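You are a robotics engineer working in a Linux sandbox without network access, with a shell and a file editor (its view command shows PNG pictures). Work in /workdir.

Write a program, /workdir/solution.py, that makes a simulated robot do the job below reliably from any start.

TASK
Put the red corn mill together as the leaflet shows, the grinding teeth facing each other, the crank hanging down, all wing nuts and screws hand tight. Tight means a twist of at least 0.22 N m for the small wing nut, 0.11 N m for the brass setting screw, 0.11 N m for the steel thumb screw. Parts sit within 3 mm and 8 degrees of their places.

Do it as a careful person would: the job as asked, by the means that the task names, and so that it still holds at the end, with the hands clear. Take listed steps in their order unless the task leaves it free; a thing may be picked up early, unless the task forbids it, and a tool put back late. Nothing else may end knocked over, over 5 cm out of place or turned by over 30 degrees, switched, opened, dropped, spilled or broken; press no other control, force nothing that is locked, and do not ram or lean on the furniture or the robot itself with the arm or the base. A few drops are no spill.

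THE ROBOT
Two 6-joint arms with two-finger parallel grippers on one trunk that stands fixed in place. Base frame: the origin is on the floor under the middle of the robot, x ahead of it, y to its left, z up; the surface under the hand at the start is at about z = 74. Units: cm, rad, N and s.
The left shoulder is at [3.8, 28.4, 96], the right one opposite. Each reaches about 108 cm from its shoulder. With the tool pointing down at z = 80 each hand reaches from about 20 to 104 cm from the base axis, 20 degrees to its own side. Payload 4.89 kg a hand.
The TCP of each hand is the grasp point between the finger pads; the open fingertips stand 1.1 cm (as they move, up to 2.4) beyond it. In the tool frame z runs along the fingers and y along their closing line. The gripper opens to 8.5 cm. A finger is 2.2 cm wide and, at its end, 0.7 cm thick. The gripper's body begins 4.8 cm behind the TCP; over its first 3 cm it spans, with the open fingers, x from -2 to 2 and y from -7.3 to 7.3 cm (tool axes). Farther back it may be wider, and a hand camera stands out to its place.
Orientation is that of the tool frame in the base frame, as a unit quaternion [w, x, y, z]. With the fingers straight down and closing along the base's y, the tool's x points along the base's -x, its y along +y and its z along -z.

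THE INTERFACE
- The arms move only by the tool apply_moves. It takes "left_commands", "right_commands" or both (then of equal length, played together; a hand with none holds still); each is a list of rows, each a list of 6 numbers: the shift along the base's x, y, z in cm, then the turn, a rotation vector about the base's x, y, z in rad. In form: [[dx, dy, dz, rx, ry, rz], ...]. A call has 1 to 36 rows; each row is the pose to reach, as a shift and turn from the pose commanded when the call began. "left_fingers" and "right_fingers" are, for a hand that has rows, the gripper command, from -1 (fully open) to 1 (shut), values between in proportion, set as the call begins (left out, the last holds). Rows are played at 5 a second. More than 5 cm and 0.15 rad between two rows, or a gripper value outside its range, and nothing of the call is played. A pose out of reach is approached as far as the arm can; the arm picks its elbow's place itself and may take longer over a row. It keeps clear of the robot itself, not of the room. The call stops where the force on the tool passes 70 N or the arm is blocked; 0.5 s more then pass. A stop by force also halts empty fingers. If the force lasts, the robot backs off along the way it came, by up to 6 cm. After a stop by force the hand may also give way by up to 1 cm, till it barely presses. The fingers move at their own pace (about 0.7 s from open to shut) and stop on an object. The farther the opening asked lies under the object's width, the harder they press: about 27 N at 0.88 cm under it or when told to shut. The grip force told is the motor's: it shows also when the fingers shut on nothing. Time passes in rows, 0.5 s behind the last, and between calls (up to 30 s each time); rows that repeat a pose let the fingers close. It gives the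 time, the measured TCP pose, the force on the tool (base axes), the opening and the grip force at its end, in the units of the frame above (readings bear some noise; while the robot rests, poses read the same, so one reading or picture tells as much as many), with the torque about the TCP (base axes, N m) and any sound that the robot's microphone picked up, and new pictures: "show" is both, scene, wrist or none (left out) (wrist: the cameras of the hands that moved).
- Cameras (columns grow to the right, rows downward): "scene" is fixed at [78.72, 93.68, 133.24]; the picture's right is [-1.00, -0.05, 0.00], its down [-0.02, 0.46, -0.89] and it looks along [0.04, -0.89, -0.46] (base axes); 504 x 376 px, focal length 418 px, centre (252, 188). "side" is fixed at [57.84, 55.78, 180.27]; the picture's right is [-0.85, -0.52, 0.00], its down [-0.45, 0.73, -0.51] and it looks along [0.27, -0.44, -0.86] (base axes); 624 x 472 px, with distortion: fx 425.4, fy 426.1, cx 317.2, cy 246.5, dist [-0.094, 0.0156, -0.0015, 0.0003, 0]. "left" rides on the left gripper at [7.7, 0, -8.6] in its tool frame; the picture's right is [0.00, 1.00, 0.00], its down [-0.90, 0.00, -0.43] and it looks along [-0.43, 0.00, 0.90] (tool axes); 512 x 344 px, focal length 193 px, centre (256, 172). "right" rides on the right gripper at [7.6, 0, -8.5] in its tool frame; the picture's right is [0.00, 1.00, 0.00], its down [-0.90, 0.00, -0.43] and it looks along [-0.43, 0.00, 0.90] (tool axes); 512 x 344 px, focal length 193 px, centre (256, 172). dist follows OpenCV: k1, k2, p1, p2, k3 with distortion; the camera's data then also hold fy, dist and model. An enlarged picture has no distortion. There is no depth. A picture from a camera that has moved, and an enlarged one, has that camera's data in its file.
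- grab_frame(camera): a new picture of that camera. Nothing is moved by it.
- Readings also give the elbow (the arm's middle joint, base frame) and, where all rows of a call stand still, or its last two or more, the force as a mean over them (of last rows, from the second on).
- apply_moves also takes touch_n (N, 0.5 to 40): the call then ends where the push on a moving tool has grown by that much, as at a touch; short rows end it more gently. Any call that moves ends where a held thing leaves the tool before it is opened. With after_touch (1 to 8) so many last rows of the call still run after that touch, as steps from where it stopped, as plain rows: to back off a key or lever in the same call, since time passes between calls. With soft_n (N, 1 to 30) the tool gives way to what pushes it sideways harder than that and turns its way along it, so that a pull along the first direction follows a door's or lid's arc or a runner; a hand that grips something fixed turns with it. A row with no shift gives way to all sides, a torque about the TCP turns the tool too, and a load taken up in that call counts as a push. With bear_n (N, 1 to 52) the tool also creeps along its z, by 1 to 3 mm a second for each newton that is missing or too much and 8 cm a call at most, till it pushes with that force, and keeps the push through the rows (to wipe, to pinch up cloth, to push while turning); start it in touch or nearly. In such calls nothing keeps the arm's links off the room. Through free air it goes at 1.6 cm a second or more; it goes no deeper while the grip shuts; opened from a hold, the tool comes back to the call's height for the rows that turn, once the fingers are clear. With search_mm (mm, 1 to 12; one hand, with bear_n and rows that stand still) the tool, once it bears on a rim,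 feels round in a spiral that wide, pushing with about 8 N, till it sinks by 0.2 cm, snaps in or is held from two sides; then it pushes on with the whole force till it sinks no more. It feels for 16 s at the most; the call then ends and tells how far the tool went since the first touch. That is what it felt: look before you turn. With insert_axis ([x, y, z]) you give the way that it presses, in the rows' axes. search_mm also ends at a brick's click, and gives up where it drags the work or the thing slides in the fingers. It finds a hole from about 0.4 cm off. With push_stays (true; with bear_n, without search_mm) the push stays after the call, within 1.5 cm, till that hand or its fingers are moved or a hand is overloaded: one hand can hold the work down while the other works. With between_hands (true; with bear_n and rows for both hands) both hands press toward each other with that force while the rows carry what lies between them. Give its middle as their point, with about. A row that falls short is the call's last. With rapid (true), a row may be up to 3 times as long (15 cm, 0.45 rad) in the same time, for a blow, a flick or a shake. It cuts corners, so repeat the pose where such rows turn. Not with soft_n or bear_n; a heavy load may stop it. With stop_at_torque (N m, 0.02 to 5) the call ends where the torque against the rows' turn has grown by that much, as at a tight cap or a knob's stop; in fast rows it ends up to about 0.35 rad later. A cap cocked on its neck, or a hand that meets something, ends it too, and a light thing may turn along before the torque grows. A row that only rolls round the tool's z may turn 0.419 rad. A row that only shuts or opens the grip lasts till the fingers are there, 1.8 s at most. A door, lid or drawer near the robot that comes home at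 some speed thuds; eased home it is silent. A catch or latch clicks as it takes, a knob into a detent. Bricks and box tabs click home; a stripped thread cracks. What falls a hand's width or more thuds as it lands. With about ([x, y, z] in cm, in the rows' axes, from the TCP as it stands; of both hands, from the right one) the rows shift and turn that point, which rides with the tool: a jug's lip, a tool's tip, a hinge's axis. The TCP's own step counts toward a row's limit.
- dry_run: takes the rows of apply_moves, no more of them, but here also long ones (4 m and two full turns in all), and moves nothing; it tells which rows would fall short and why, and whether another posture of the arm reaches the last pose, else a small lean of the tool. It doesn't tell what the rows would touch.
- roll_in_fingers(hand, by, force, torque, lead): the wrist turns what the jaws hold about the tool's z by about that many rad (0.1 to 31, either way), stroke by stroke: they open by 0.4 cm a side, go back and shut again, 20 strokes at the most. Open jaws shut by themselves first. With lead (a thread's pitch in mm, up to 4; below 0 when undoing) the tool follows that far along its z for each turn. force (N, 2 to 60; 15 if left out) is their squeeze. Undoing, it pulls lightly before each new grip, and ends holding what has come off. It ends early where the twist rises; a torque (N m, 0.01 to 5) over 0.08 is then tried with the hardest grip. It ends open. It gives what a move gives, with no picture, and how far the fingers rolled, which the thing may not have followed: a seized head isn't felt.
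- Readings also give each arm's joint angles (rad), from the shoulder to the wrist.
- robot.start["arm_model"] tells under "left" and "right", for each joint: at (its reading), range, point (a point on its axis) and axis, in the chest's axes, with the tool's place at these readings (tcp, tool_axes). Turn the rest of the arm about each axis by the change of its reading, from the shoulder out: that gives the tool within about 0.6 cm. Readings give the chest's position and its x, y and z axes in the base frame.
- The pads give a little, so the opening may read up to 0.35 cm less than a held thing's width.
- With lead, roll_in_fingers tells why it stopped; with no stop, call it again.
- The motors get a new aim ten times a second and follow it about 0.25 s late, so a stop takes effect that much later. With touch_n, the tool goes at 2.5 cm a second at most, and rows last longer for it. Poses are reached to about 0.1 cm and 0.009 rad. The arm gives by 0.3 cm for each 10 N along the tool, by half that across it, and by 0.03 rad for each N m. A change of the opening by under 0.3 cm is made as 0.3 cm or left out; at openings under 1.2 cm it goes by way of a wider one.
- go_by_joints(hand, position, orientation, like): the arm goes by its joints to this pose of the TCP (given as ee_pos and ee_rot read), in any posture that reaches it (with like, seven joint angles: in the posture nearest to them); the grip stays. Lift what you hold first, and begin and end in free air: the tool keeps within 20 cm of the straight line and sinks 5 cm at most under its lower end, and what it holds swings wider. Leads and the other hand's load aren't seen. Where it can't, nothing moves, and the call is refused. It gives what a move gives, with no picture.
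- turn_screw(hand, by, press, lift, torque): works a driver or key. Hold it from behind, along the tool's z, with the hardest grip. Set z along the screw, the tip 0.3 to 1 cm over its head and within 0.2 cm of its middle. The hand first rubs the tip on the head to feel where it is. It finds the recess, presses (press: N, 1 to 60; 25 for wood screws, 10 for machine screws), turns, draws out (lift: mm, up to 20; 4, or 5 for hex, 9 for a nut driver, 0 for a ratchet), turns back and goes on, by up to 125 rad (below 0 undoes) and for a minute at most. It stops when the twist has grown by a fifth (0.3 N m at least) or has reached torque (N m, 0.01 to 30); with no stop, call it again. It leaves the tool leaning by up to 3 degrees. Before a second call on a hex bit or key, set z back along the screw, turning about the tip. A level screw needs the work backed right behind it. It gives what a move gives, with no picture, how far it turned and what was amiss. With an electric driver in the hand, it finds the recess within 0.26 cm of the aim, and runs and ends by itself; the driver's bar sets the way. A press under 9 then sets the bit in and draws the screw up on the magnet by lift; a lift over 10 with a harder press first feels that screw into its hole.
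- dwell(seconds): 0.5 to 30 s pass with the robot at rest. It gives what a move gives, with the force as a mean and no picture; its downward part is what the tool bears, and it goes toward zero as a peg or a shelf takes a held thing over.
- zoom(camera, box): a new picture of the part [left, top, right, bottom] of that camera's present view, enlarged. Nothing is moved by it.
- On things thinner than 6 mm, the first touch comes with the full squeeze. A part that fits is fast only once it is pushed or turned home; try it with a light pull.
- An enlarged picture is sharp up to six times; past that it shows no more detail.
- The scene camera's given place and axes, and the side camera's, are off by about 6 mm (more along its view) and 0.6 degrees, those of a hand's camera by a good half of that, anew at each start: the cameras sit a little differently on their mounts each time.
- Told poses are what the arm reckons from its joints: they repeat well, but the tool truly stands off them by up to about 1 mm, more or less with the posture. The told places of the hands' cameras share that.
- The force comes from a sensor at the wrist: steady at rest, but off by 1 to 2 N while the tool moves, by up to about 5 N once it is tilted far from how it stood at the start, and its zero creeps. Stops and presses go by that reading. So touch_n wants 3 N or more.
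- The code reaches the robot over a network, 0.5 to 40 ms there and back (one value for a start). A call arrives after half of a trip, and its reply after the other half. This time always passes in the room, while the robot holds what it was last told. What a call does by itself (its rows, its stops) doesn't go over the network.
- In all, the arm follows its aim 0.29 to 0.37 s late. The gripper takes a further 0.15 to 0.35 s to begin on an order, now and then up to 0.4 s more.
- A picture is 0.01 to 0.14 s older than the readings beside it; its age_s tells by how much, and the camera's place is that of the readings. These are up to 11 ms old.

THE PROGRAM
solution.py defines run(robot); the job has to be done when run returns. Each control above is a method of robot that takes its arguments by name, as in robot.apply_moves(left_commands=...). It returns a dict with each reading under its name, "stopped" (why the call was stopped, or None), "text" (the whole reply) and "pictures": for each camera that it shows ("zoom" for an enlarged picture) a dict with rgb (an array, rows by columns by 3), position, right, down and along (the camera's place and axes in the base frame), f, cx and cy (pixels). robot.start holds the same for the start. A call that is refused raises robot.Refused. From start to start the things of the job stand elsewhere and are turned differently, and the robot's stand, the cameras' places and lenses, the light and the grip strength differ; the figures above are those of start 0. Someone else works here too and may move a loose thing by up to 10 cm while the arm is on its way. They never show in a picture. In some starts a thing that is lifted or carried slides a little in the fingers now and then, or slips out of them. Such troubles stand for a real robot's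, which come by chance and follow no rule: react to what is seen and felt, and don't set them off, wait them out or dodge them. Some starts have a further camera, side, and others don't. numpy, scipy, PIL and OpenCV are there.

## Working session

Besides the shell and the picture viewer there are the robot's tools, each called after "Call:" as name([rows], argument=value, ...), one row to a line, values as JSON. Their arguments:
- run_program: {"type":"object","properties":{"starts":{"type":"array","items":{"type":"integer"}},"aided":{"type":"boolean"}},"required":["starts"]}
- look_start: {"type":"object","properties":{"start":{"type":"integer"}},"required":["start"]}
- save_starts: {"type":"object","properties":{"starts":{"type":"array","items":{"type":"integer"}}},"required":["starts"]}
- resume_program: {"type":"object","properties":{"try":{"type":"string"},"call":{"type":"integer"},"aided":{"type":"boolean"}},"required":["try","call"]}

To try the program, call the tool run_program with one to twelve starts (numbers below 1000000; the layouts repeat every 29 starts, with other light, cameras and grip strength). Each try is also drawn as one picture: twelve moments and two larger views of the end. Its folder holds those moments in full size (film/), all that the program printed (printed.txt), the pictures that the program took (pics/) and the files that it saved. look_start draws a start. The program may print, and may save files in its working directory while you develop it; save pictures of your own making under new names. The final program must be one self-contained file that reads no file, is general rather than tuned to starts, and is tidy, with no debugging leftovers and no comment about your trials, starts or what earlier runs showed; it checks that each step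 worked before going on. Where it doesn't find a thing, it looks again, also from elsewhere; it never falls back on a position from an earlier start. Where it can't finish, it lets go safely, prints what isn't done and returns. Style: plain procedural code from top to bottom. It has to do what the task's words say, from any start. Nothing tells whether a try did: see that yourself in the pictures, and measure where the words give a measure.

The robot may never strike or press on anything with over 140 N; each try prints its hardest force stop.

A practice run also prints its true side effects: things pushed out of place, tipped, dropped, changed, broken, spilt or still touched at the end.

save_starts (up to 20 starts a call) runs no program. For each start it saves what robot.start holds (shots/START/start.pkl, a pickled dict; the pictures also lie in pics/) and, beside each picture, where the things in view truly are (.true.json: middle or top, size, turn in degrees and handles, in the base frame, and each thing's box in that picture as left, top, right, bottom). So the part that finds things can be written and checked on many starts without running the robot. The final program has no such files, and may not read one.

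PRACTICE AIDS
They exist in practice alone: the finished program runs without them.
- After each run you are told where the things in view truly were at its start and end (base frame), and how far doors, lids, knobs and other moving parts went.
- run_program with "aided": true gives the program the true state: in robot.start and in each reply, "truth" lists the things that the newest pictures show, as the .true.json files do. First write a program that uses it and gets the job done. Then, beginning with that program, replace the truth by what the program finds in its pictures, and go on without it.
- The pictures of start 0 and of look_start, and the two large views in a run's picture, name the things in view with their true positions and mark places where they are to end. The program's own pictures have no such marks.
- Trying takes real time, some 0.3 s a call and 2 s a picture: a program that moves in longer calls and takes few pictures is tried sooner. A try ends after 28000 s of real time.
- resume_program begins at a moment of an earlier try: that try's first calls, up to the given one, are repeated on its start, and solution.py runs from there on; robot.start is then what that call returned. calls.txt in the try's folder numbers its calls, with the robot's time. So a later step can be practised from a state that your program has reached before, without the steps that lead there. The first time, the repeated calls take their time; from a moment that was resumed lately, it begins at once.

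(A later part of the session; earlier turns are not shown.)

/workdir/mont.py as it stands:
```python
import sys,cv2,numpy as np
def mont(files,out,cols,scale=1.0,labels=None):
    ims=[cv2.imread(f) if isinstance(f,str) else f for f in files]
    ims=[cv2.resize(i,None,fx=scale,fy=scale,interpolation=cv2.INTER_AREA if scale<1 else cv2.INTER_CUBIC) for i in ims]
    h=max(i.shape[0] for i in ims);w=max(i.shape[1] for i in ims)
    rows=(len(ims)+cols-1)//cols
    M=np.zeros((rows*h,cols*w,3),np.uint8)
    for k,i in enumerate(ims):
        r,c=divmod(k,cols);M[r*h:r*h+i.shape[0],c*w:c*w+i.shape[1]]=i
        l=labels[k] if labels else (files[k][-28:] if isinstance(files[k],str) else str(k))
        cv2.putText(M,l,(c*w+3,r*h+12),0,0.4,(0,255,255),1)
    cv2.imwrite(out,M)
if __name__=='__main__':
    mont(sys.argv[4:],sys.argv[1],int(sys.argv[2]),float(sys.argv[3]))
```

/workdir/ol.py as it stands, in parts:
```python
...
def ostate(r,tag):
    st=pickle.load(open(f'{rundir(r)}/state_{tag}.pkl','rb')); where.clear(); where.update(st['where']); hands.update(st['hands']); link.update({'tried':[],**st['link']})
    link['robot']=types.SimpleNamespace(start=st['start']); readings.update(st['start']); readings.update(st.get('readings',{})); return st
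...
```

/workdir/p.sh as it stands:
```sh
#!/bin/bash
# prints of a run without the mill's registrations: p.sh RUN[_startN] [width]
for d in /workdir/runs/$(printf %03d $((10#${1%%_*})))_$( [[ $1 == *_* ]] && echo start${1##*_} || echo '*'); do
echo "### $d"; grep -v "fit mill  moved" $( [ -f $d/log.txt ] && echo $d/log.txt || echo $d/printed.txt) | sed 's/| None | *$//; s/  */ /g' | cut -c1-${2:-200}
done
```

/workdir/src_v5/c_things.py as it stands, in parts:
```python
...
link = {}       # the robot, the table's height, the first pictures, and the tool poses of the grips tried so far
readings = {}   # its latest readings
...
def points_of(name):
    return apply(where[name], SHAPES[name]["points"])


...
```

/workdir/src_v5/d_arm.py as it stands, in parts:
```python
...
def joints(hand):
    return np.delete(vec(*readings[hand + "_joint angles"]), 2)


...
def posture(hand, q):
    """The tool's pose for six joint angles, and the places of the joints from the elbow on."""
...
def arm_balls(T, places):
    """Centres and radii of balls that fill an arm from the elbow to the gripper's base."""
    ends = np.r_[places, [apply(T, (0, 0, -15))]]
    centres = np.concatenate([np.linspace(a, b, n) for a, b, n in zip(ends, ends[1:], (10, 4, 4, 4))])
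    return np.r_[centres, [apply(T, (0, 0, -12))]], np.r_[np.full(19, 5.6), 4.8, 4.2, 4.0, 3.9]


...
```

View /workdir/runs/047_start21/film.png

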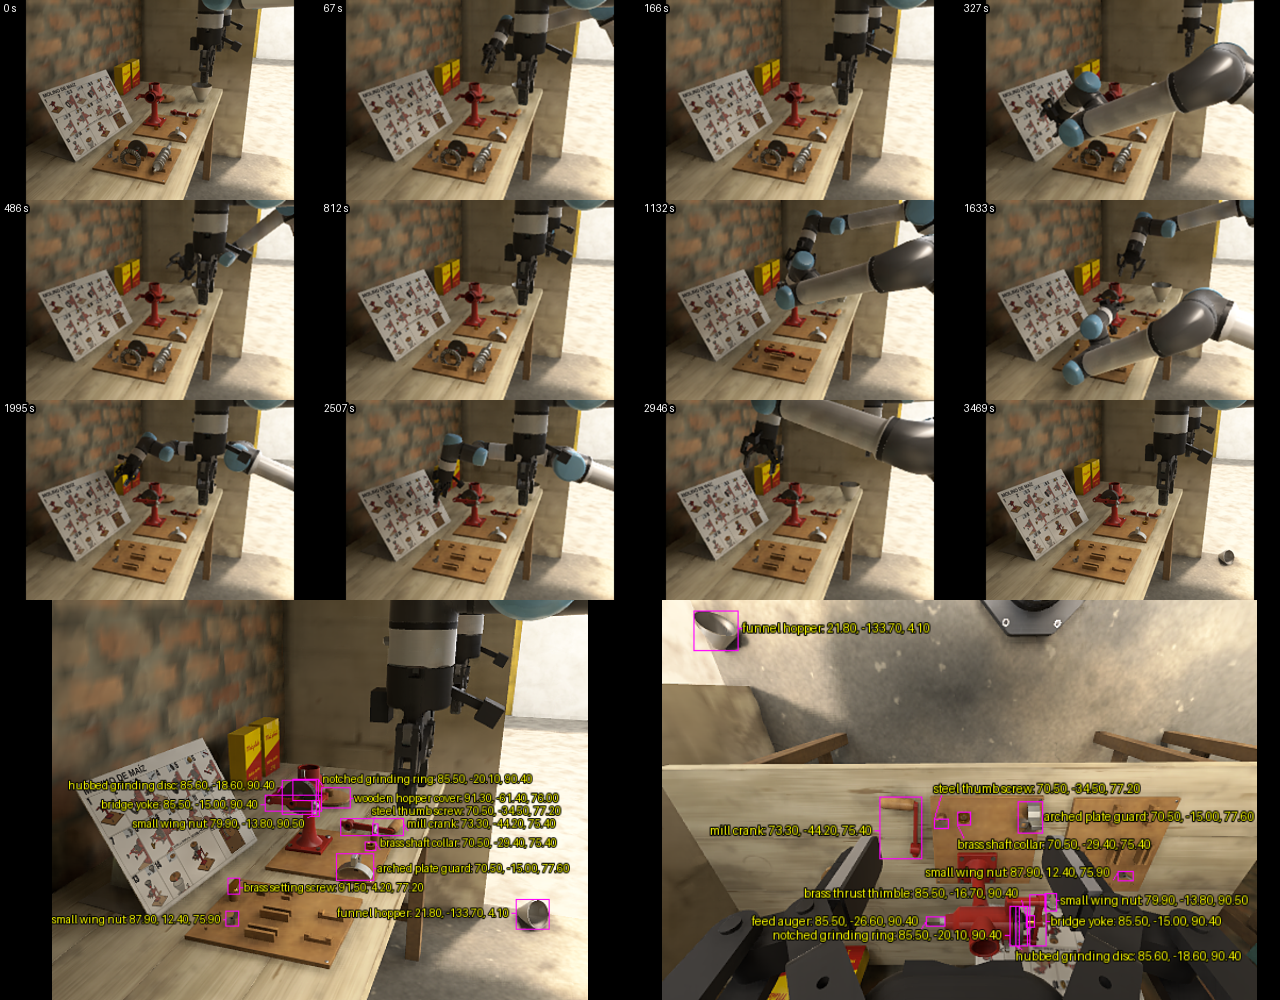

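```bash
grep -E "#####|SETBACK|!!" /tmp/dry_all.txt
```

```text
##### 0 20 0
##### 0 -10 0
##### 0 10 0
##### -10 0 0
##### 0 0 0.1
##### 0 0 -0.1
   !! joint jump 0.64 left glide go
   !! joint jump 0.79 left glide go
```

```bash
cd /workdir && ./p.sh 47_21 260 | sed -n 221,330p | grep -v "fit mill at"
```

```text
 #544 fit first wing nut at [91.53 10.42 75.02] moved [ 0.03 -0.08 0.05] 0.002 found [0.89 0.9 0.31] [120]
 #546 fit first wing nut at [91.6 10.4 75.08] moved [ 0.07 -0.03 0.05] 0.006 found [0.81 0.55] [121]
 #547 close left first wing nut w=0.44 of 0.45 tries 2 grip [0.6 0. 3.6] [ 3.13 0. -0.22] z [-0.01 -0.14 -0.99]
 #553 fit first wing nut off seat [ 0.09 1.9 -0.08] [-0.026 -1.355 0.032] moved [-0.13 -0.14 -0.1 ] 0.055 found [0.71 0.63 0.43] [123]
 slid [-0.2 0.1 0.2] [-0. 0.04 0.04]
 #557 fit first wing nut off seat [0.2 2.07 0.04] [ 0.006 -1.313 0.003] moved [-0. 0.01 0. ] 0.004 found [0.78 0.67 0.42] [125]
 #560 fit first wing nut off seat [ 0.02 1.14 -0.12] [ 0.008 -1.313 0.004] moved [ 0. -0.01 -0. ] 0.003 found [0.71 0.6 0.42] [127]
setback: the first wing nut has not caught its thread
== before trouble565 at call 565 t=1265.0 cpu=619 rss=926
 truth [([87.9, 12.4, 75.9], -103.0), ([79.9, -12.1, 90.6], 6.0)]
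 #571 fit first wing nut off seat [ 0.11 2.26 -0.2 ] [ 0.055 -1.312 -0.081] moved [-0.06 0.09 -0.19] 0.091 found [0.82 0.68 0.41] [129]
 slid [ 0.1 0. -0. ] [ 0. -0.09 0. ]
setback: there is no room to put on the first wing nut as it is held
== before trouble571 at call 571 t=1275.1 cpu=621 rss=926
 truth [([87.9, 12.4, 75.9], -103.0), ([80.0, -11.5, 90.4], 164.0)]
 #579 fit first wing nut off seat [-6.27 -5.78 8.1 ] [-0.104 -3.136 -0.007] moved [-0.21 0.21 0.02] 0.034 found [0.7 0.38 0.5 ] [130]
 slid [ 0.1 -0.1 -0.2] [-0.01 0.02 -0.02]
setback: the first wing nut has slid in the fingers
== before trouble579 at call 579 t=1296.8 cpu=626 rss=926
 truth [([87.9, 12.4, 75.9], -103.0), ([73.7, -19.8, 98.5], -3.0)]
 #587 fit first wing nut off seat [-6.22 -6.62 7.93] [-0.07 -2.622 0.018] moved [-0. -0.05 -0.09] 0.031 found [0.85 0.48 0.46] [132]
 #590 fit first wing nut off seat [-6.21 -6.61 7.94] [-0.06 -2.631 0.002] moved [ 0. -0.04 -0.08] 0.024 found [0.8 0.46 0.49] [134]
 #592 close right first wing nut w=3.4 of 3.4 tries 0 grip [-0. -0. -0.2] [-0. -0. -1.57] z [ 0.04 1. -0.01]
 #602 fit first wing nut off seat [-6.27 -6.63 7.88] [-0.068 -2.12 0.047] moved [ 0. 0.05 -0.04] 0.015 found [0.81 0.76 0.49] [136]
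 #605 fit first wing nut off seat [-6.27 -6.63 7.88] [-0.068 -2.12 0.05 ] moved [-0. 0.05 -0.03] 0.017 found [0.85 0.73 0.5 ] [138]
 #607 close left first wing nut w=0.44 of 0.45 tries 2 grip [0.6 0. 3.6] [ 3.13 0. -0.22] z [ 0.04 -1. -0.06]
 #615 fit first wing nut off seat [ 0.04 1.99 -0.16] [-0.001 -1.35 -0.014] moved [-0.14 -0.16 -0.16] 0.043 found [0.77 0.65 0.45] [141]
 slid [-0.1 0.1 0.2] [ 0. -0.01 0.04]
 #619 fit first wing nut off seat [0.12 2.11 0. ] [-0.007 -1.313 -0.003] moved [-0.01 -0.01 -0.01] 0.003 found [0.73 0.61 0.42] [143]
 #622 fit first wing nut off seat [-0.02 1.13 -0.03] [-0.008 -1.314 -0.001] moved [-0. 0. 0.] 0.004 found [0.75 0.63 0.4 ] [145]
 #634 fit first wing nut off seat [-0.01 0.62 0.01] [ 0.001 -2.473 0.001] moved [-0.06 0.02 0.03] 0.040 found [0.88 0.97 0.54] [147]
 #643 t=1428 l p [ 79.96 -10.53 90.75] F [-0.2, -1.1, -0.7] T [-0.06, 0.06, 0.09] w 0.44 25.9 | the left forearm leant on something, up to 20 N stops so far: 1 stopped in row 22 (left hand): the arm was blocked (forearm on something outside); the commanded pos
 #650 t=1438 l p [ 79.94 -10.54 90.77] F [-0.7, -1.0, -0.5] T [0.06, 0.01, 0.07] w 0.44 25.8 | the left forearm leant on something, up to 28 N stops so far: 2 stopped in row 2 (left hand): the arm was blocked (forearm on something outside); the commanded pose 
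 #651 t=1439 l p [ 79.94 -10.54 90.78] F [-1.4, -0.9, -1.4] T [0.03, 0.09, 0.06] w 0.44 26.4 | the left forearm leant on something, up to 26 N stops so far: 3 stopped in row 2 (left hand): the arm was blocked (forearm on something outside); the commanded pose 
 #652 t=1440 l p [ 79.94 -10.54 90.79] F [0.9, -1.4, 1.0] T [-0.2, 0.02, 0.14] w 0.44 26.0 | the left forearm leant on something, up to 26 N stops so far: 4 stopped in row 2 (left hand): the arm was blocked (forearm on something outside); the commanded pose is
 #656 t=1444 l p [ 79.92 -10.55 90.8 ] F [-0.9, -1.3, -1.0] T [-0.03, 0.01, 0.07] w 0.44 26.0 | the left forearm leant on something, up to 24 N stops so far: 5 stopped in row 2 (left hand): the arm was blocked (forearm on something outside); the commanded pose
 #658 firmly False by 0.35 over -0.44 w 0.44 phase 1.48
 #665 t=1464 l p [ 79.95 -10.64 90.49] F [-4.2, -1.9, -0.6] T [0.05, 0.01, -0.03] w 0.44 26.2 | the left forearm leant on something, up to 76 N hardest press of base, trunk or arm so far: 75 N stops so far: 6 stopped in row 25 (left hand): the arm was blocked 
 #669 t=1469 l p [ 79.95 -10.64 90.48] F [-6.9, -8.7, -0.6] T [0.09, 0.05, -0.04] w 0.44 25.2 | the left forearm leant on something, up to 62 N hardest press of base, trunk or arm so far: 75 N stops so far: 7 stopped in row 2 (left hand): the arm was blocked (
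 #670 t=1470 l p [ 79.95 -10.64 90.48] F [-3.2, 1.0, 1.1] T [-0.09, 0.07, 0.22] w 0.44 26.1 | the left forearm leant on something, up to 65 N hardest press of base, trunk or arm so far: 75 N stops so far: 8 stopped in row 1 (left hand): the arm was blocked (fo
 #673 t=1473 l p [ 79.95 -10.64 90.48] F [-5.4, 1.0, -0.3] T [0.12, 0.08, -0.09] w 0.44 26.4 | the left forearm leant on something, up to 65 N hardest press of base, trunk or arm so far: 75 N stops so far: 9 stopped in row 2 (left hand): the arm was blocked (f
 #678 t=1479 l p [ 79.97 -10.64 90.49] F [-7.4, 10.7, -0.3] T [-0.02, 0.04, 0.03] w 0.44 25.7 | the left forearm leant on something, up to 68 N hardest press of base, trunk or arm so far: 75 N stops so far: 10 stopped in row 2 (left hand): the arm was blocked;
 #679 t=1479 l p [ 79.97 -10.64 90.49] F [-3.3, 1.8, -0.5] T [-0.05, 0.04, 0.01] w 0.44 25.8 | the left forearm leant on something, up to 65 N hardest press of base, trunk or arm so far: 75 N stops so far: 11 stopped in row 1 (left hand): the arm was blocked (
 #680 t=1481 l p [ 79.98 -10.63 90.49] F [-5.6, -3.0, -0.7] T [0.0, 0.02, 0.0] w 0.44 25.9 | the left forearm leant on something, up to 67 N hardest press of base, trunk or arm so far: 75 N stops so far: 12 stopped in row 2 (left hand): the arm was blocked (fo
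 #680 firmly False by 0.23 over -0.51 w 0.44 phase -1.15
 #694 t=1522 l p [ 80.05 -10.74 90.34] F [-1.3, -1.7, -0.2] T [0.03, 0.04, 0.09] w 4.2 0.1 | the left forearm leant on something, up to 32 N hardest press of base, trunk or arm so far: 75 N stops so far: 13 stopped in row 8 (left hand): the arm was blocked (fo
 #704 t=1550 l p [ 80.05 -10.91 90.65] F [-2.2, -2.2, -0.7] T [-0.06, 0.04, 0.22] w 0.47 26.0 | the left forearm leant on something, up to 31 N hardest press of base, trunk or arm so far: 75 N stops so far: 14 stopped in row 9 (left hand): the arm was blocked 
 #719 firmly False by 0.39 over -0.46 w 0.47 phase 0.42
 #722 t=1573 l p [ 79.89 -10.92 90.83] F [-2.4, -1.4, 0.6] T [-0.05, 0.07, 0.11] w 0.44 25.9 | the left forearm leant on something, up to 25 N hardest press of base, trunk or arm so far: 75 N stops so far: 15 stopped in row 11 (left hand): the arm was blocked 
 #725 t=1578 l p [ 79.88 -10.92 90.83] F [-1.0, -1.9, -0.8] T [-0.05, 0.01, 0.05] w 0.44 26.2 | the left forearm leant on something, up to 21 N hardest press of base, trunk or arm so far: 75 N stops so far: 16 stopped in row 2 (left hand): the arm was blocked;
 #737 firmly False by 0.38 over -0.47 w 0.44 phase -1.17
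 #765 firmly True by 0.31 over 0.01 w 0.51 phase 1.57
 #767 t=1651 l p [ 79.85 -10.45 90.78] F [-1.3, -2.2, 0.3] T [0.08, 0.04, 0.1] w 4.2 0.0 | the left forearm leant on something, up to 23 N hardest press of base, trunk or arm so far: 75 N stops so far: 17 stopped in row 3 (left hand): the arm was blocked; the 
setback: the left hand did not get there (stopped in row 3 (left hand): the arm was blocked; the commanded pose is now the measured one)
== before trouble767 at call 767 t=1650.6 cpu=644 rss=926
 truth [([87.9, 12.4, 75.9], -103.0), ([79.9, -13.8, 90.5], 180.0)]
 #774 closest first wing nut 0.65 of 4 [ 80. -14. 91.] [-1.23 -1.23 -1.16]
 #774 fit first wing nut off seat [0.12 0.66 0.61] [-0.016 -1.55 0.037] moved [-0. 0. -0.] 0.000 found [0.18 0.63 0.26] [148]
 #774 closest first wing nut: none
 #774 fit first wing nut off seat [ 0. -0. -0.] [0. 1.573 0. ] moved [0. 0. 0.] 0.000 found [0] [149]
 #774 closest first wing nut 0.48 of 1501 [ 80. -12.3 91.9] [ 1.07 -1.92 1.52]
 #774 fit first wing nut off seat [0.09 2.33 1.51] [-1.288 0.306 -2.603] moved [ 0. 0. -0.] 0.000 found [0.31 0.34 0.14] [149]
 #830 suspects first wing nut ['[110.1 -15.8 76.6]', '[100. -14.4 75.5]', '[100.5 -14.6 76. ]', '[103.5 11.2 75.6]', '[112.1 -21.4 76.1]', '[111.9 -14.1 77.5]']
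 truth [([87.9, 12.4, 75.9], -103.0), ([79.9, -13.8, 90.5], 180.0)]
 #836 closest first wing nut 0.38 of 1 [110.8 -15.5 76.9] [-2.53 -0.86 1.55]
 #836 fit first wing nut at [110.82 -15.48 76.87] moved [0. 0. 0.] 0.000 found [0.17 0.36 0.11] [150]
 #836 closest first wing nut 0.59 of 865 [108.1 -17.6 78.2] [ 1.45 1.35 -0.01]
 #836 fit first wing nut at [108.15 -17.59 78.23] moved [-0. -0. -0.] 0.000 found [0.36 0.46 0.17] [151]
 #836 closest first wing nut 0.50 of 1501 [108.3 -18.5 78.1] [-1.45 1.03 0.17]
 #836 fit first wing nut at [108.33 -18.46 78.15] moved [-0. 0. 0.] 0.000 found [0.18 0.55 0.15] [151]
 #840 closest first wing nut 0.29 of 1 [100.7 -14.7 75.9] [-0.14 -2.12 -0.24]
 #840 fit first wing nut at [100.65 -14.67 75.85] moved [-0. 0. -0.] 0.000 found [0.2 0.2 0.08] [152]
 #840 closest first wing nut 0.42 of 865 [ 99.1 -13.4 76.4] [ 0.98 0.25 -1.42]
 #840 fit first wing nut at [ 99.15 -13.4 76.45] moved [-0. -0. -0.] 0.000 found [0.38 0.2 0.16] [153]
 #840 closest first wing nut 0.52 of 1501 [102.3 -13.6 77.6] [ 1.14 -1.75 1.63]
 #840 fit first wing nut at [102.29 -13.6 77.61] moved [ 0. 0. -0.] 0.000 found [0.48 0.2 0.18] [153]
 #844 closest first wing nut 0.28 of 1 [ 99.9 -14.5 75.5] [-1.13 0.4 -2.51]
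 #844 fit first wing nut at [ 99.86 -14.47 75.52] moved [ 0. -0. -0.] 0.000 found [0.19 0.2 0.08] [154]
 #844 closest first wing nut 0.61 of 865 [102.1 -15.7 77.9] [0.01 1.46 0.04]
 #844 fit first wing nut at [102.09 -15.73 77.94] moved [-0. 0. 0.] 0.000 found [0.47 0.39 0.19] [155]
 #844 closest first wing nut 0.64 of 1501 [102.3 -15.5 77.8] [-0.19 1.19 0.01]
 #844 fit first wing nut at [102.26 -15.49 77.82] moved [0. 0. 0.] 0.000 found [0.43 0.42 0.21] [155]
 #849 closest first wing nut 0.34 of 1 [104.2 10.9 76.1] [-0.75 -1.88 -0.34]
 #849 fit first wing nut at [104.2 10.9 76.06] moved [-0. 0. -0.] 0.000 found [0.22 0.28 0.08] [156]
 #849 closest first wing nut 0.64 of 865 [104.9 14. 77.4] [ 1.23 1.16 -1.17]
 #849 fit first wing nut at [104.85 14.03 77.45] moved [-0. -0. -0.] 0.000 found [0.5 0.45 0.19] [157]
 #849 closest first wing nut 0.66 of 1501 [104.8 12.1 78.7] [-2.1 0.6 0.78]
 #849 fit first wing nut at [104.83 12.05 78.66] moved [-0. -0. -0.] 0.000 found [0.49 0.45 0.19] [157]
 #854 closest first wing nut 0.21 of 1 [111.3 -21.5 75.3] [0.45 0.85 1.1 ]
 #854 fit first wing nut at [111.33 -21.46 75.25] moved [-0. 0. -0.] 0.000 found [0.02 0.27 0.06] [158]
 #854 closest first wing nut 0.43 of 865 [108.5 -24. 74.6] [1.11 0.12 2.4 ]
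 #854 fit first wing nut at [108.47 -24.05 74.55] moved [-0. 0. 0.] 0.000 found [0.01 0.54 0.15] [159]
 #854 closest first wing nut 0.36 of 1501 [108.6 -19. 75.3] [0.24 0.8 0.36]
 #854 fit first wing nut at [108.55 -19.02 75.25] moved [-0. -0. 0.] 0.000 found [0.03 0.42 0.12] [159]
 #859 closest first wing nut 0.39 of 1 [112.3 -14. 77. ] [-2.17 -0.13 2.26]
 #859 fit first wing nut at [112.32 -14.01 77.04] moved [-0. -0. -0.] 0.000 found [0.39 0.2 0.1 ] [160]
 #859 closest first wing nut 0.62 of 865 [110.5 -11.5 76.6] [ 1.91 -1.72 1.64]
 #859 fit first wing nut at [110.49 -11.45 76.56] moved [-0. -0. -0.] 0.000 found [0.46 0.5 0.16] [161]
 #859 closest first wing nut 0.57 of 1501 [110.7 -14.3 76.3] [-1.52 0.77 0.7 ]
 #859 fit first wing nut at [110.69 -14.27 76.32] moved [-0. 0. -0.] 0.000 found [0.45 0.34 0.17] [161]
setback: the first wing nut is not to be seen
== before trouble859 at call 859 t=1962.8 cpu=918 rss=926
 truth [([87.9, 12.4, 75.9], -103.0), ([79.9, -13.8, 90.5], 180.0)]
 #916 suspects first wing nut ['[100.5 -14.3 76.1]', '[103.5 11.3 75.5]', '[101.3 -14.2 75.1]', '[104. 10.5 75.6]', '[111.9 -21.4 76.1]', '[111.1 -22.6 75. ]']
 truth [([87.9, 12.4, 75.9], -103.0), ([79.9, -13.8, 90.5], 180.0)]
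 #921 closest first wing nut 0.27 of 1 [ 99.9 -14.3 75.5] [0.27 0.85 0.23]
 #921 fit first wing nut at [ 99.87 -14.27 75.53] moved [ 0. -0. 0.] 0.000 found [0.2 0.18 0.08] [162]
 #921 closest first wing nut 0.68 of 865 [102.1 -15.2 78. ] [ 1.89 -0.03 2.5 ]
 #921 fit first wing nut at [102.08 -15.2 78.04] moved [-0. 0. -0.] 0.000 found [0.43 0.46 0.21] [163]
 #921 closest first wing nut 0.62 of 1501 [102.1 -15.5 78.1] [-1.78 -0.28 -2.53]
```

```bash
cd /workdir && ls runs/047_start21 | head -20; ls runs/047_start21/pics | head -60; cat ol.py
```

```text
calls.txt
film
film.png
first.pkl
fit000.png
fit001.png
fit002.png
fit003.png
fit004.png
fit005.png
fit006.png
fit007.png
fit008.png
fit009.png
fit010.png
fit011.png
fit012.png
fit013.png
fit014.png
fit015.png
000_left.json
000_left.png
000_right.json
000_right.png
000_scene.json
000_scene.png
000_side.json
000_side.png
006_zoom.json
006_zoom.png
007_zoom.json
007_zoom.png
008_zoom.json
008_zoom.png
009_zoom.json
009_zoom.png
010_zoom.json
010_zoom.png
011_zoom.json
011_zoom.png
012_zoom.json
012_zoom.png
013_zoom.json
013_zoom.png
014_zoom.json
014_zoom.png
015_zoom.json
015_zoom.png
016_zoom.json
016_zoom.png
017_zoom.json
017_zoom.png
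018_zoom.json
018_zoom.png
019_zoom.json
019_zoom.png
020_zoom.json
020_zoom.png
021_zoom.json
021_zoom.png
022_zoom.json
022_zoom.png
023_zoom.json
023_zoom.png
024_zoom.json
024_zoom.png
025_zoom.json
025_zoom.png
026_zoom.json
026_zoom.png
027_zoom.json
027_zoom.png
028_zoom.json
028_zoom.png
029_zoom.json
029_zoom.png
036_zoom.json
036_zoom.png
037_zoom.json
037_zoom.png
# offline helpers on the current sources
import glob,json,sys,types,subprocess,os
for f in sorted(glob.glob('/workdir/src/[a-y]_*.py')):
    if 'b_old' not in f: exec(open(f).read())
from mont import mont
def rundir(r): return glob.glob(f'/workdir/runs/{r:03d}_*')[0] if isinstance(r,int) else f'/workdir/runs/{r[0]:03d}_start{r[1]}'
def ostate(r,tag):
    st=pickle.load(open(f'{rundir(r)}/state_{tag}.pkl','rb')); where.clear(); where.update(st['where']); hands.update(st['hands']); link.update({'tried':[],**st['link']})
    link['robot']=types.SimpleNamespace(start=st['start']); readings.update(st['start']); readings.update(st.get('readings',{})); return st
def opic(r,n,hand,w=8.5):
    f=glob.glob(f'{rundir(r)}/pics/{n:03d}_*.png')[0]
    raw=json.load(open(f[:-4]+'.json')); raw['rgb']=cv2.imread(f)[:,:,::-1].copy()
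    boxes = gripper_boxes(w + 0.1)[:7]
    fingers = shape(*[solid for box in boxes for solid in mirrored(block(*box), 1)])
    return {**prepared(raw), "hand": hand, "told": told_pose(raw),"grippers": [(fingers, inv(hands[hand]["mount"] @ hands[hand]["lens"]))],'age':raw.get('age_s')}
os.makedirs('/workdir/v/o',exist_ok=True); os.chdir('/workdir/v/o')
def opanos(r):
    st=ostate(r,'cal'); pics=[]
    for p in link['pics']:
        pics.append({**p, **prepared({'rgb':p['rgb'],'f':p['f'],'cx':p['centre'][0]+.5,'cy':p['centre'][1]+.5})})
    return pics

import re
def zooms(d):
    calls=[int(l.split()[0]) for l in open(d+'/calls.txt') if l.split()[-1] in('zoom',)]
    files=sorted(glob.glob(d+'/pics/*_zoom.png'))
    return dict(zip(calls[-len(files):],files))
def pic_of(f,hand,w=8.5):
    raw=json.load(open(f[:-4]+'.json')); raw['rgb']=cv2.imread(f)[:,:,::-1].copy()
    return {**prepared(raw),"hand":hand,"told":told_pose(raw),"grippers":[(gripper_shape(round(w+.1,1),7), inv(hands[hand]["mount"] @ hands[hand]["lens"]))]}
def nums(s): return vec(*map(float,s.split()))
def panos(d):
    """groups of zoom pictures taken from one camera pose: list of (last call, hand, files)"""
    out=[]
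    for n,f in sorted((int(os.path.basename(f).split('_')[0]),f) for f in glob.glob(d+'/pics/*_zoom.png')):
        j=json.load(open(f[:-4]+'.json')); key=(tuple(np.round(j['position'],1)),round(j['f']))
        if out and out[-1][3]==key and n==out[-1][0]+1: out[-1][0]=n; out[-1][2].append((f,j))
        else: out.append([n,'left' if j['position'][1]>0 else 'right',[(f,j)],key])
    return [o for o in out if abs(o[2][0][1]['f']-772)<40 and o[2][0][1]['position'][2]>105]
def pano_pic(o,w=8.5):
    tiles=o[2]; cxs=sorted({round(j['cx']) for f,j in tiles},reverse=True); nc=len(cxs)
    ims=[cv2.imread(f)[:,:,::-1] for f,j in tiles]
    raw={**tiles[0][1],'rgb':np.vstack([np.hstack(ims[k:k+nc]) for k in range(0,len(ims),nc)])}; hand=o[1]
    return {**prepared(raw),"hand":hand,"told":told_pose(raw),"grippers":[(gripper_shape(round(w+.1,1),7), inv(hands[hand]["mount"] @ hands[hand]["lens"]))]}
```

```bash
cd /workdir && ls runs/047_start21/film; cat > /tmp/a.py <<'E'
exec(open('/workdir/ol.py').read())
st=ostate((47,21),'trouble767')
q=joints('left'); print(q); T,pl=posture('left',q); print(T.round(2)); print(pl.round(1))
c,r=arm_balls(T,pl)
for name in where:
    p=points_of(name); d=np.linalg.norm(c[:,None]-p,axis=2)-r[:,None]; print(name, d.min().round(2), np.unravel_index(d.argmin(),d.shape)[0])
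print(readings['left_elbow'], link['table'])
E
python3 /tmp/a.py; grep -n "^ *#643\|^ *#665" runs/047_start21/log.txt | cut -c1-900
```

```text
00_0s.png
01_67s.png
02_166s.png
03_327s.png
04_486s.png
05_812s.png
06_1132s.png
07_1633s.png
08_1995s.png
09_2507s.png
10_2946s.png
11_3469s.png
[ 0.197  1.367  0.791  3.431  0.241 -0.3  ]
[[  0.01   1.     0.03  79.88]
 [  0.07   0.03  -1.   -10.38]
 [ -1.     0.01  -0.07  90.76]
 [  0.     0.     0.     1.  ]]
[[ 46.8  33.9 104.6]
 [ 78.8  27.5  82.9]
 [ 76.2  14.3  82.9]
 [ 79.1  13.8  92.5]]
mill 11.7 22
board 17.38 22
backdrop 13.32 9
cover 56.0 22
crank 40.52 22
auger 14.78 22
auger holder 1.75 13
ring holder 0.66 13
disc 15.68 22
disc holder 2.52 12
guard 16.65 22
guard holder 19.84 22
yoke 12.31 22
collar 30.87 22
thimble 14.34 22
thumb screw 34.1 22
thumb screw holder 35.06 22
setting screw 11.95 13
setting screw holder 12.63 13
first wing nut 10.46 22
second wing nut 7.47 13
hopper 12.25 22
ring 17.5 22
[46.7, 33.09, 104.59] 73.89736511379608
318:  #643 t=1428 l p [ 79.96 -10.53  90.75] F [-0.2, -1.1, -0.7] T [-0.06, 0.06, 0.09] w 0.44 25.9 | the left forearm leant on something, up to 20 N stops so far: 1 stopped in row 22 (left hand): the arm was blocked (forearm on something outside); the commanded pose is now the measured one
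324:  #665 t=1464 l p [ 79.95 -10.64  90.49] F [-4.2, -1.9, -0.6] T [0.05, 0.01, -0.03] w 0.44 26.2 | the left forearm leant on something, up to 76 N hardest press of base, trunk or arm so far: 75 N stops so far: 6 stopped in row 25 (left hand): the arm was blocked (forearm on something outside); the commanded pose is now the measured one
```

```bash
cd /workdir && python3 mont.py v/a.png 2 1.5 $(ls runs/047_start21/film/* | sed -n 7,8p) && echo ok
```

```text
ok
```

View /workdir/v/a.png

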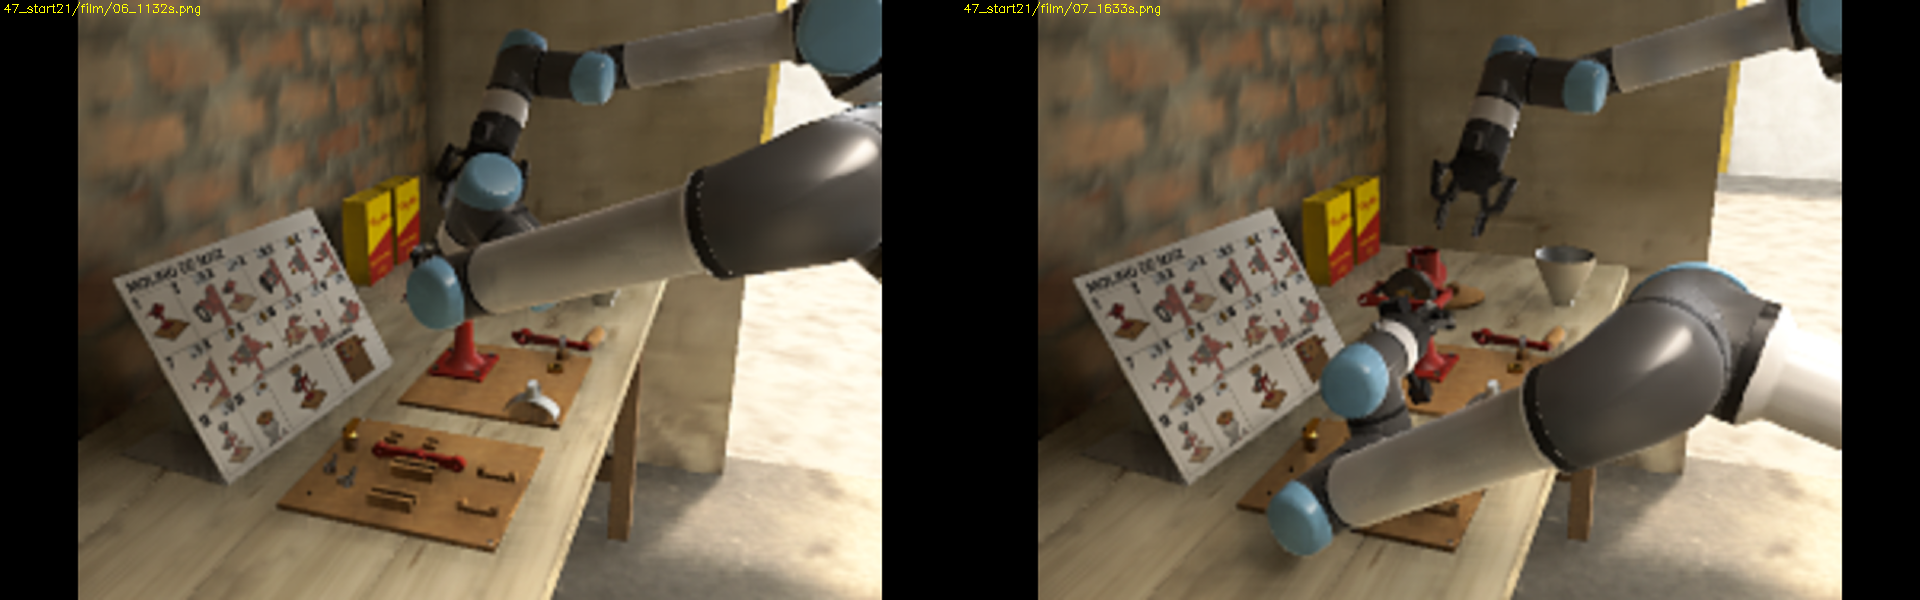

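```bash
cd /workdir && ./p.sh 47_5 220 | grep -v "fit mill at" | sed -n '/before first/,/before collar/p'; ./p.sh 47_5 220 | grep -E "setback|twist|leant"; grep -h "closest" runs/03[3-9]*/log.txt runs/04[0-6]*/log.txt | awk '{for(i=1;i<=NF;i++) if($i=="of"){s=$(i-1); if (s>0.68 && s<1.05) print}}' | cut -c1-100 | head -70
```

```text
== before first at call 241 t=472.8 cpu=184 rss=474
 #245 fit first wing nut at [87.41 28.03 74.96] moved [0. 0.06 0.02] 0.024 found [0.88 0.47] [67]
 #248 fit first wing nut at [87.4 28.04 74.97] moved [-0.01 0.01 0.01] 0.002 found [0.87 0.88 0.48] [68]
 #250 fit first wing nut at [87.37 28.04 74.93] moved [-0.03 -0.01 -0.05] 0.005 found [0.87 0.5 ] [69]
 #251 close left first wing nut w=0.45 of 0.45 tries 2 grip [0. 0. 3.6] [3.14 0. 0. ] z [-0. -0. -1.]
 #257 fit first wing nut off seat [-0.12 1.97 -0.04] [ 0.001 0.005 -0.051] moved [-0.19 -0.19 0.06] 0.054 found [0.91 0.7 0.45] [71]
 slid [-0. 0.1 0.2] [ 0. -0.05 -0. ]
 #262 fit first wing nut off seat [-0.01 2.13 -0.1 ] [0.006 2.88 0.003] moved [-0. 0. -0.01] 0.002 found [0.9 0.63 0.52] [73]
 #265 fit first wing nut off seat [ 0.01 1.14 -0. ] [0.008 2.88 0.001] moved [-0.01 0.01 -0.01] 0.001 found [0.89 0.71 0.53] [75]
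 #277 fit first wing nut off seat [0.02 0.61 0.03] [0.005 1.671 0. ] moved [ 0.04 0.09 -0.1 ] 0.006 found [0.96 0.92 0.52] [77]
 #344 firmly True by 0.31 over -0.03 w 0.63 phase 0.57
the first wing nut takes a twist of 0.46 N m
 #348 fit first wing nut off seat [-0.02 0.04 0.03] [ 0.003 -0.489 -0. ] moved [-0.02 0.04 0.03] 0.098 found [0.97 0.85 0.57] [79]
== before second at call 348 t=735.0 cpu=204 rss=474
 #353 fit second wing nut at [87.9 36.04 74.96] moved [-0.01 0.06 -0. ] 0.003 found [0.88 0.46] [80]
 #356 fit second wing nut at [87.88 36.04 74.96] moved [-0.02 0. 0. ] 0.001 found [0.85 0.92 0.5 ] [81]
 #358 fit second wing nut at [87.85 36.05 74.96] moved [-0.03 0.01 0. ] 0.003 found [0.92 0.58] [82]
 #359 close left second wing nut w=0.45 of 0.45 tries 2 grip [0.6 0. 3.6] [ 3.13 0. -0.22] z [ 0.03 0.14 -0.99]
 #364 fit second wing nut off seat [ 0.04 2.15 -0. ] [-0.01 -1.284 0.002] moved [-0.1 -0.07 -0.04] 0.013 found [0.8 0.62 0.37] [84]
 #367 fit second wing nut off seat [0.04 1.02 0.01] [-0.006 -1.285 -0. ] moved [-0.11 -0.08 -0.06] 0.010 found [0.79 0.55 0.41] [86]
 #379 fit second wing nut off seat [-0.04 0.56 0.07] [ 0.007 -2.443 0. ] moved [ 0.01 -0.07 -0.06] 0.024 found [0.86 0.89 0.5 ] [88]
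 #449 firmly False by 0.37 over -0.10 w 0.57 phase -0.44
 #455 firmly True by 0.12 over 0.00 w 0.69 phase -0.33
the second wing nut takes a twist of 0.49 N m
 #459 fit second wing nut off seat [-0.02 -0.01 0.02] [ 0.006 -2.724 -0.004] moved [-0.02 -0.01 0.02] 0.087 found [0.96 0.91 0.49] [90]
 #462 fit first wing nut off seat [-0. 0.04 -0. ] [-0.005 -0.482 -0.003] moved [ 0.01 0. -0.04] 0.011 found [0.93 0.91 0.57] [92]
 #475 firmly True by 0.25 over -0.03 w 0.63 phase 0.73
the first wing nut takes a twist of 0.45 N m
== before setting at call 477 t=1020.4 cpu=223 rss=474
 #482 fit setting screw at [91.57 24.4 75.2 ] moved [-0.05 0.13 0.07] 0.010 found [0.87 0.52] [93]
 #485 fit setting screw at [91.6 24.35 75.17] moved [ 0.02 -0.05 -0.03] 0.004 found [0.81 0.82 0.54] [94]
 #487 fit setting screw at [91.57 24.33 75.16] moved [-0.03 -0.02 -0.01] 0.002 found [0.81 0.6 ] [95]
 #488 close left setting screw w=0.57 of 0.56 tries 2 grip [0. 0. 5.] [3.14 0. 0. ] z [-0.01 0. -1. ]
 #493 fit setting screw off seat [ 0.09 3.24 -0.19] [-0.002 0.014 0.004] moved [-0.01 0.02 0.05] 0.008 found [0.85 0.7 0.47] [97]
 #496 fit setting screw off seat [-0.04 2.14 -0.1 ] [-0.003 0.014 0.002] moved [-0.02 0.03 0.06] 0.007 found [0.85 0.75 0.48] [99]
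 #508 fit setting screw off seat [-0.02 0.71 -0.05] [-0.003 -1.177 -0.001] moved [ 0.09 0.09 -0.15] 0.012 found [0.81 0.72 0.44] [101]
 #573 firmly True by 0.29 over 0.19 w 0.6 phase 0.01
the setting screw takes a twist of 0.42 N m
 #577 fit setting screw off seat [-0.03 -0.02 -0.06] [ 0.002 0.011 -0.001] moved [-0.04 -0.06 0.01] 0.039 found [0.72 0.73 0.5 ] [103]
== before collar at call 577 t=1263.5 cpu=245 rss=474
the first wing nut takes a twist of 0.46 N m
the second wing nut takes a twist of 0.49 N m
the first wing nut takes a twist of 0.45 N m
the setting screw takes a twist of 0.42 N m
the thumb screw takes a twist of 0.48 N m
  #1406 closest collar 0.69 of 115 [70.6 -7.  75.4] [-0.01  0.03  0.01]
  #1468 closest collar 0.70 of 1 [71.1 -7.  75. ] [-0.   -0.01 -0.  ]
  #1468 closest collar 0.70 of 115 [71.1 -7.  75. ] [-0.   -0.01 -0.  ]
  #1468 closest collar 0.70 of 1501 [71.1 -7.  75. ] [-0.   -0.01 -0.  ]
  #1474 closest collar 1.01 of 115 [80.2 28.6 75.4] [ 0.5  -2.03  1.86]
  #1474 closest collar 0.99 of 1501 [82.1 28.6 75.4] [ 1.63 -0.38  0.35]
  #1486 closest collar 0.83 of 1 [80.1 28.6 75.4] [ 0.47 -2.02  1.84]
  #1486 closest collar 0.91 of 115 [82.1 28.5 75.3] [ 0.39 -1.97  1.87]
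  #1486 closest collar 0.83 of 1501 [80.1 28.6 75.4] [ 0.47 -2.02  1.84]
  #84 closest ring 1.04 of 1 [80.6 34.7 78.9] [ 0.02 -0.03 -0.  ]
  #501 closest collar 0.75 of 1501 [ 71.8 -14.9  77.3] [-0.88  0.18 -2.61]
```

```bash
cd /workdir && python3 mont.py v/a.png 4 0.9 runs/047_start21/fit12[4-9].png runs/047_start21/fit14[89].png && sed -n 556,572p runs/047_start21/calls.txt | cut -c1-200
```

```text
556 1248.8 s zoom
557 1249.2 s zoom
558 1251.3 s apply_moves
559 1251.3 s zoom
560 1251.7 s zoom
561 1256.2 s apply_moves
562 1257.7 s apply_moves
563 1259.4 s apply_moves
564 1263.1 s apply_moves
565 1265.0 s apply_moves
566 1267.0 s dwell
567 1268.3 s apply_moves
568 1273.7 s apply_moves
569 1275.1 s apply_moves
570 1275.1 s zoom
571 1275.4 s zoom
572 1278.3 s dwell
```

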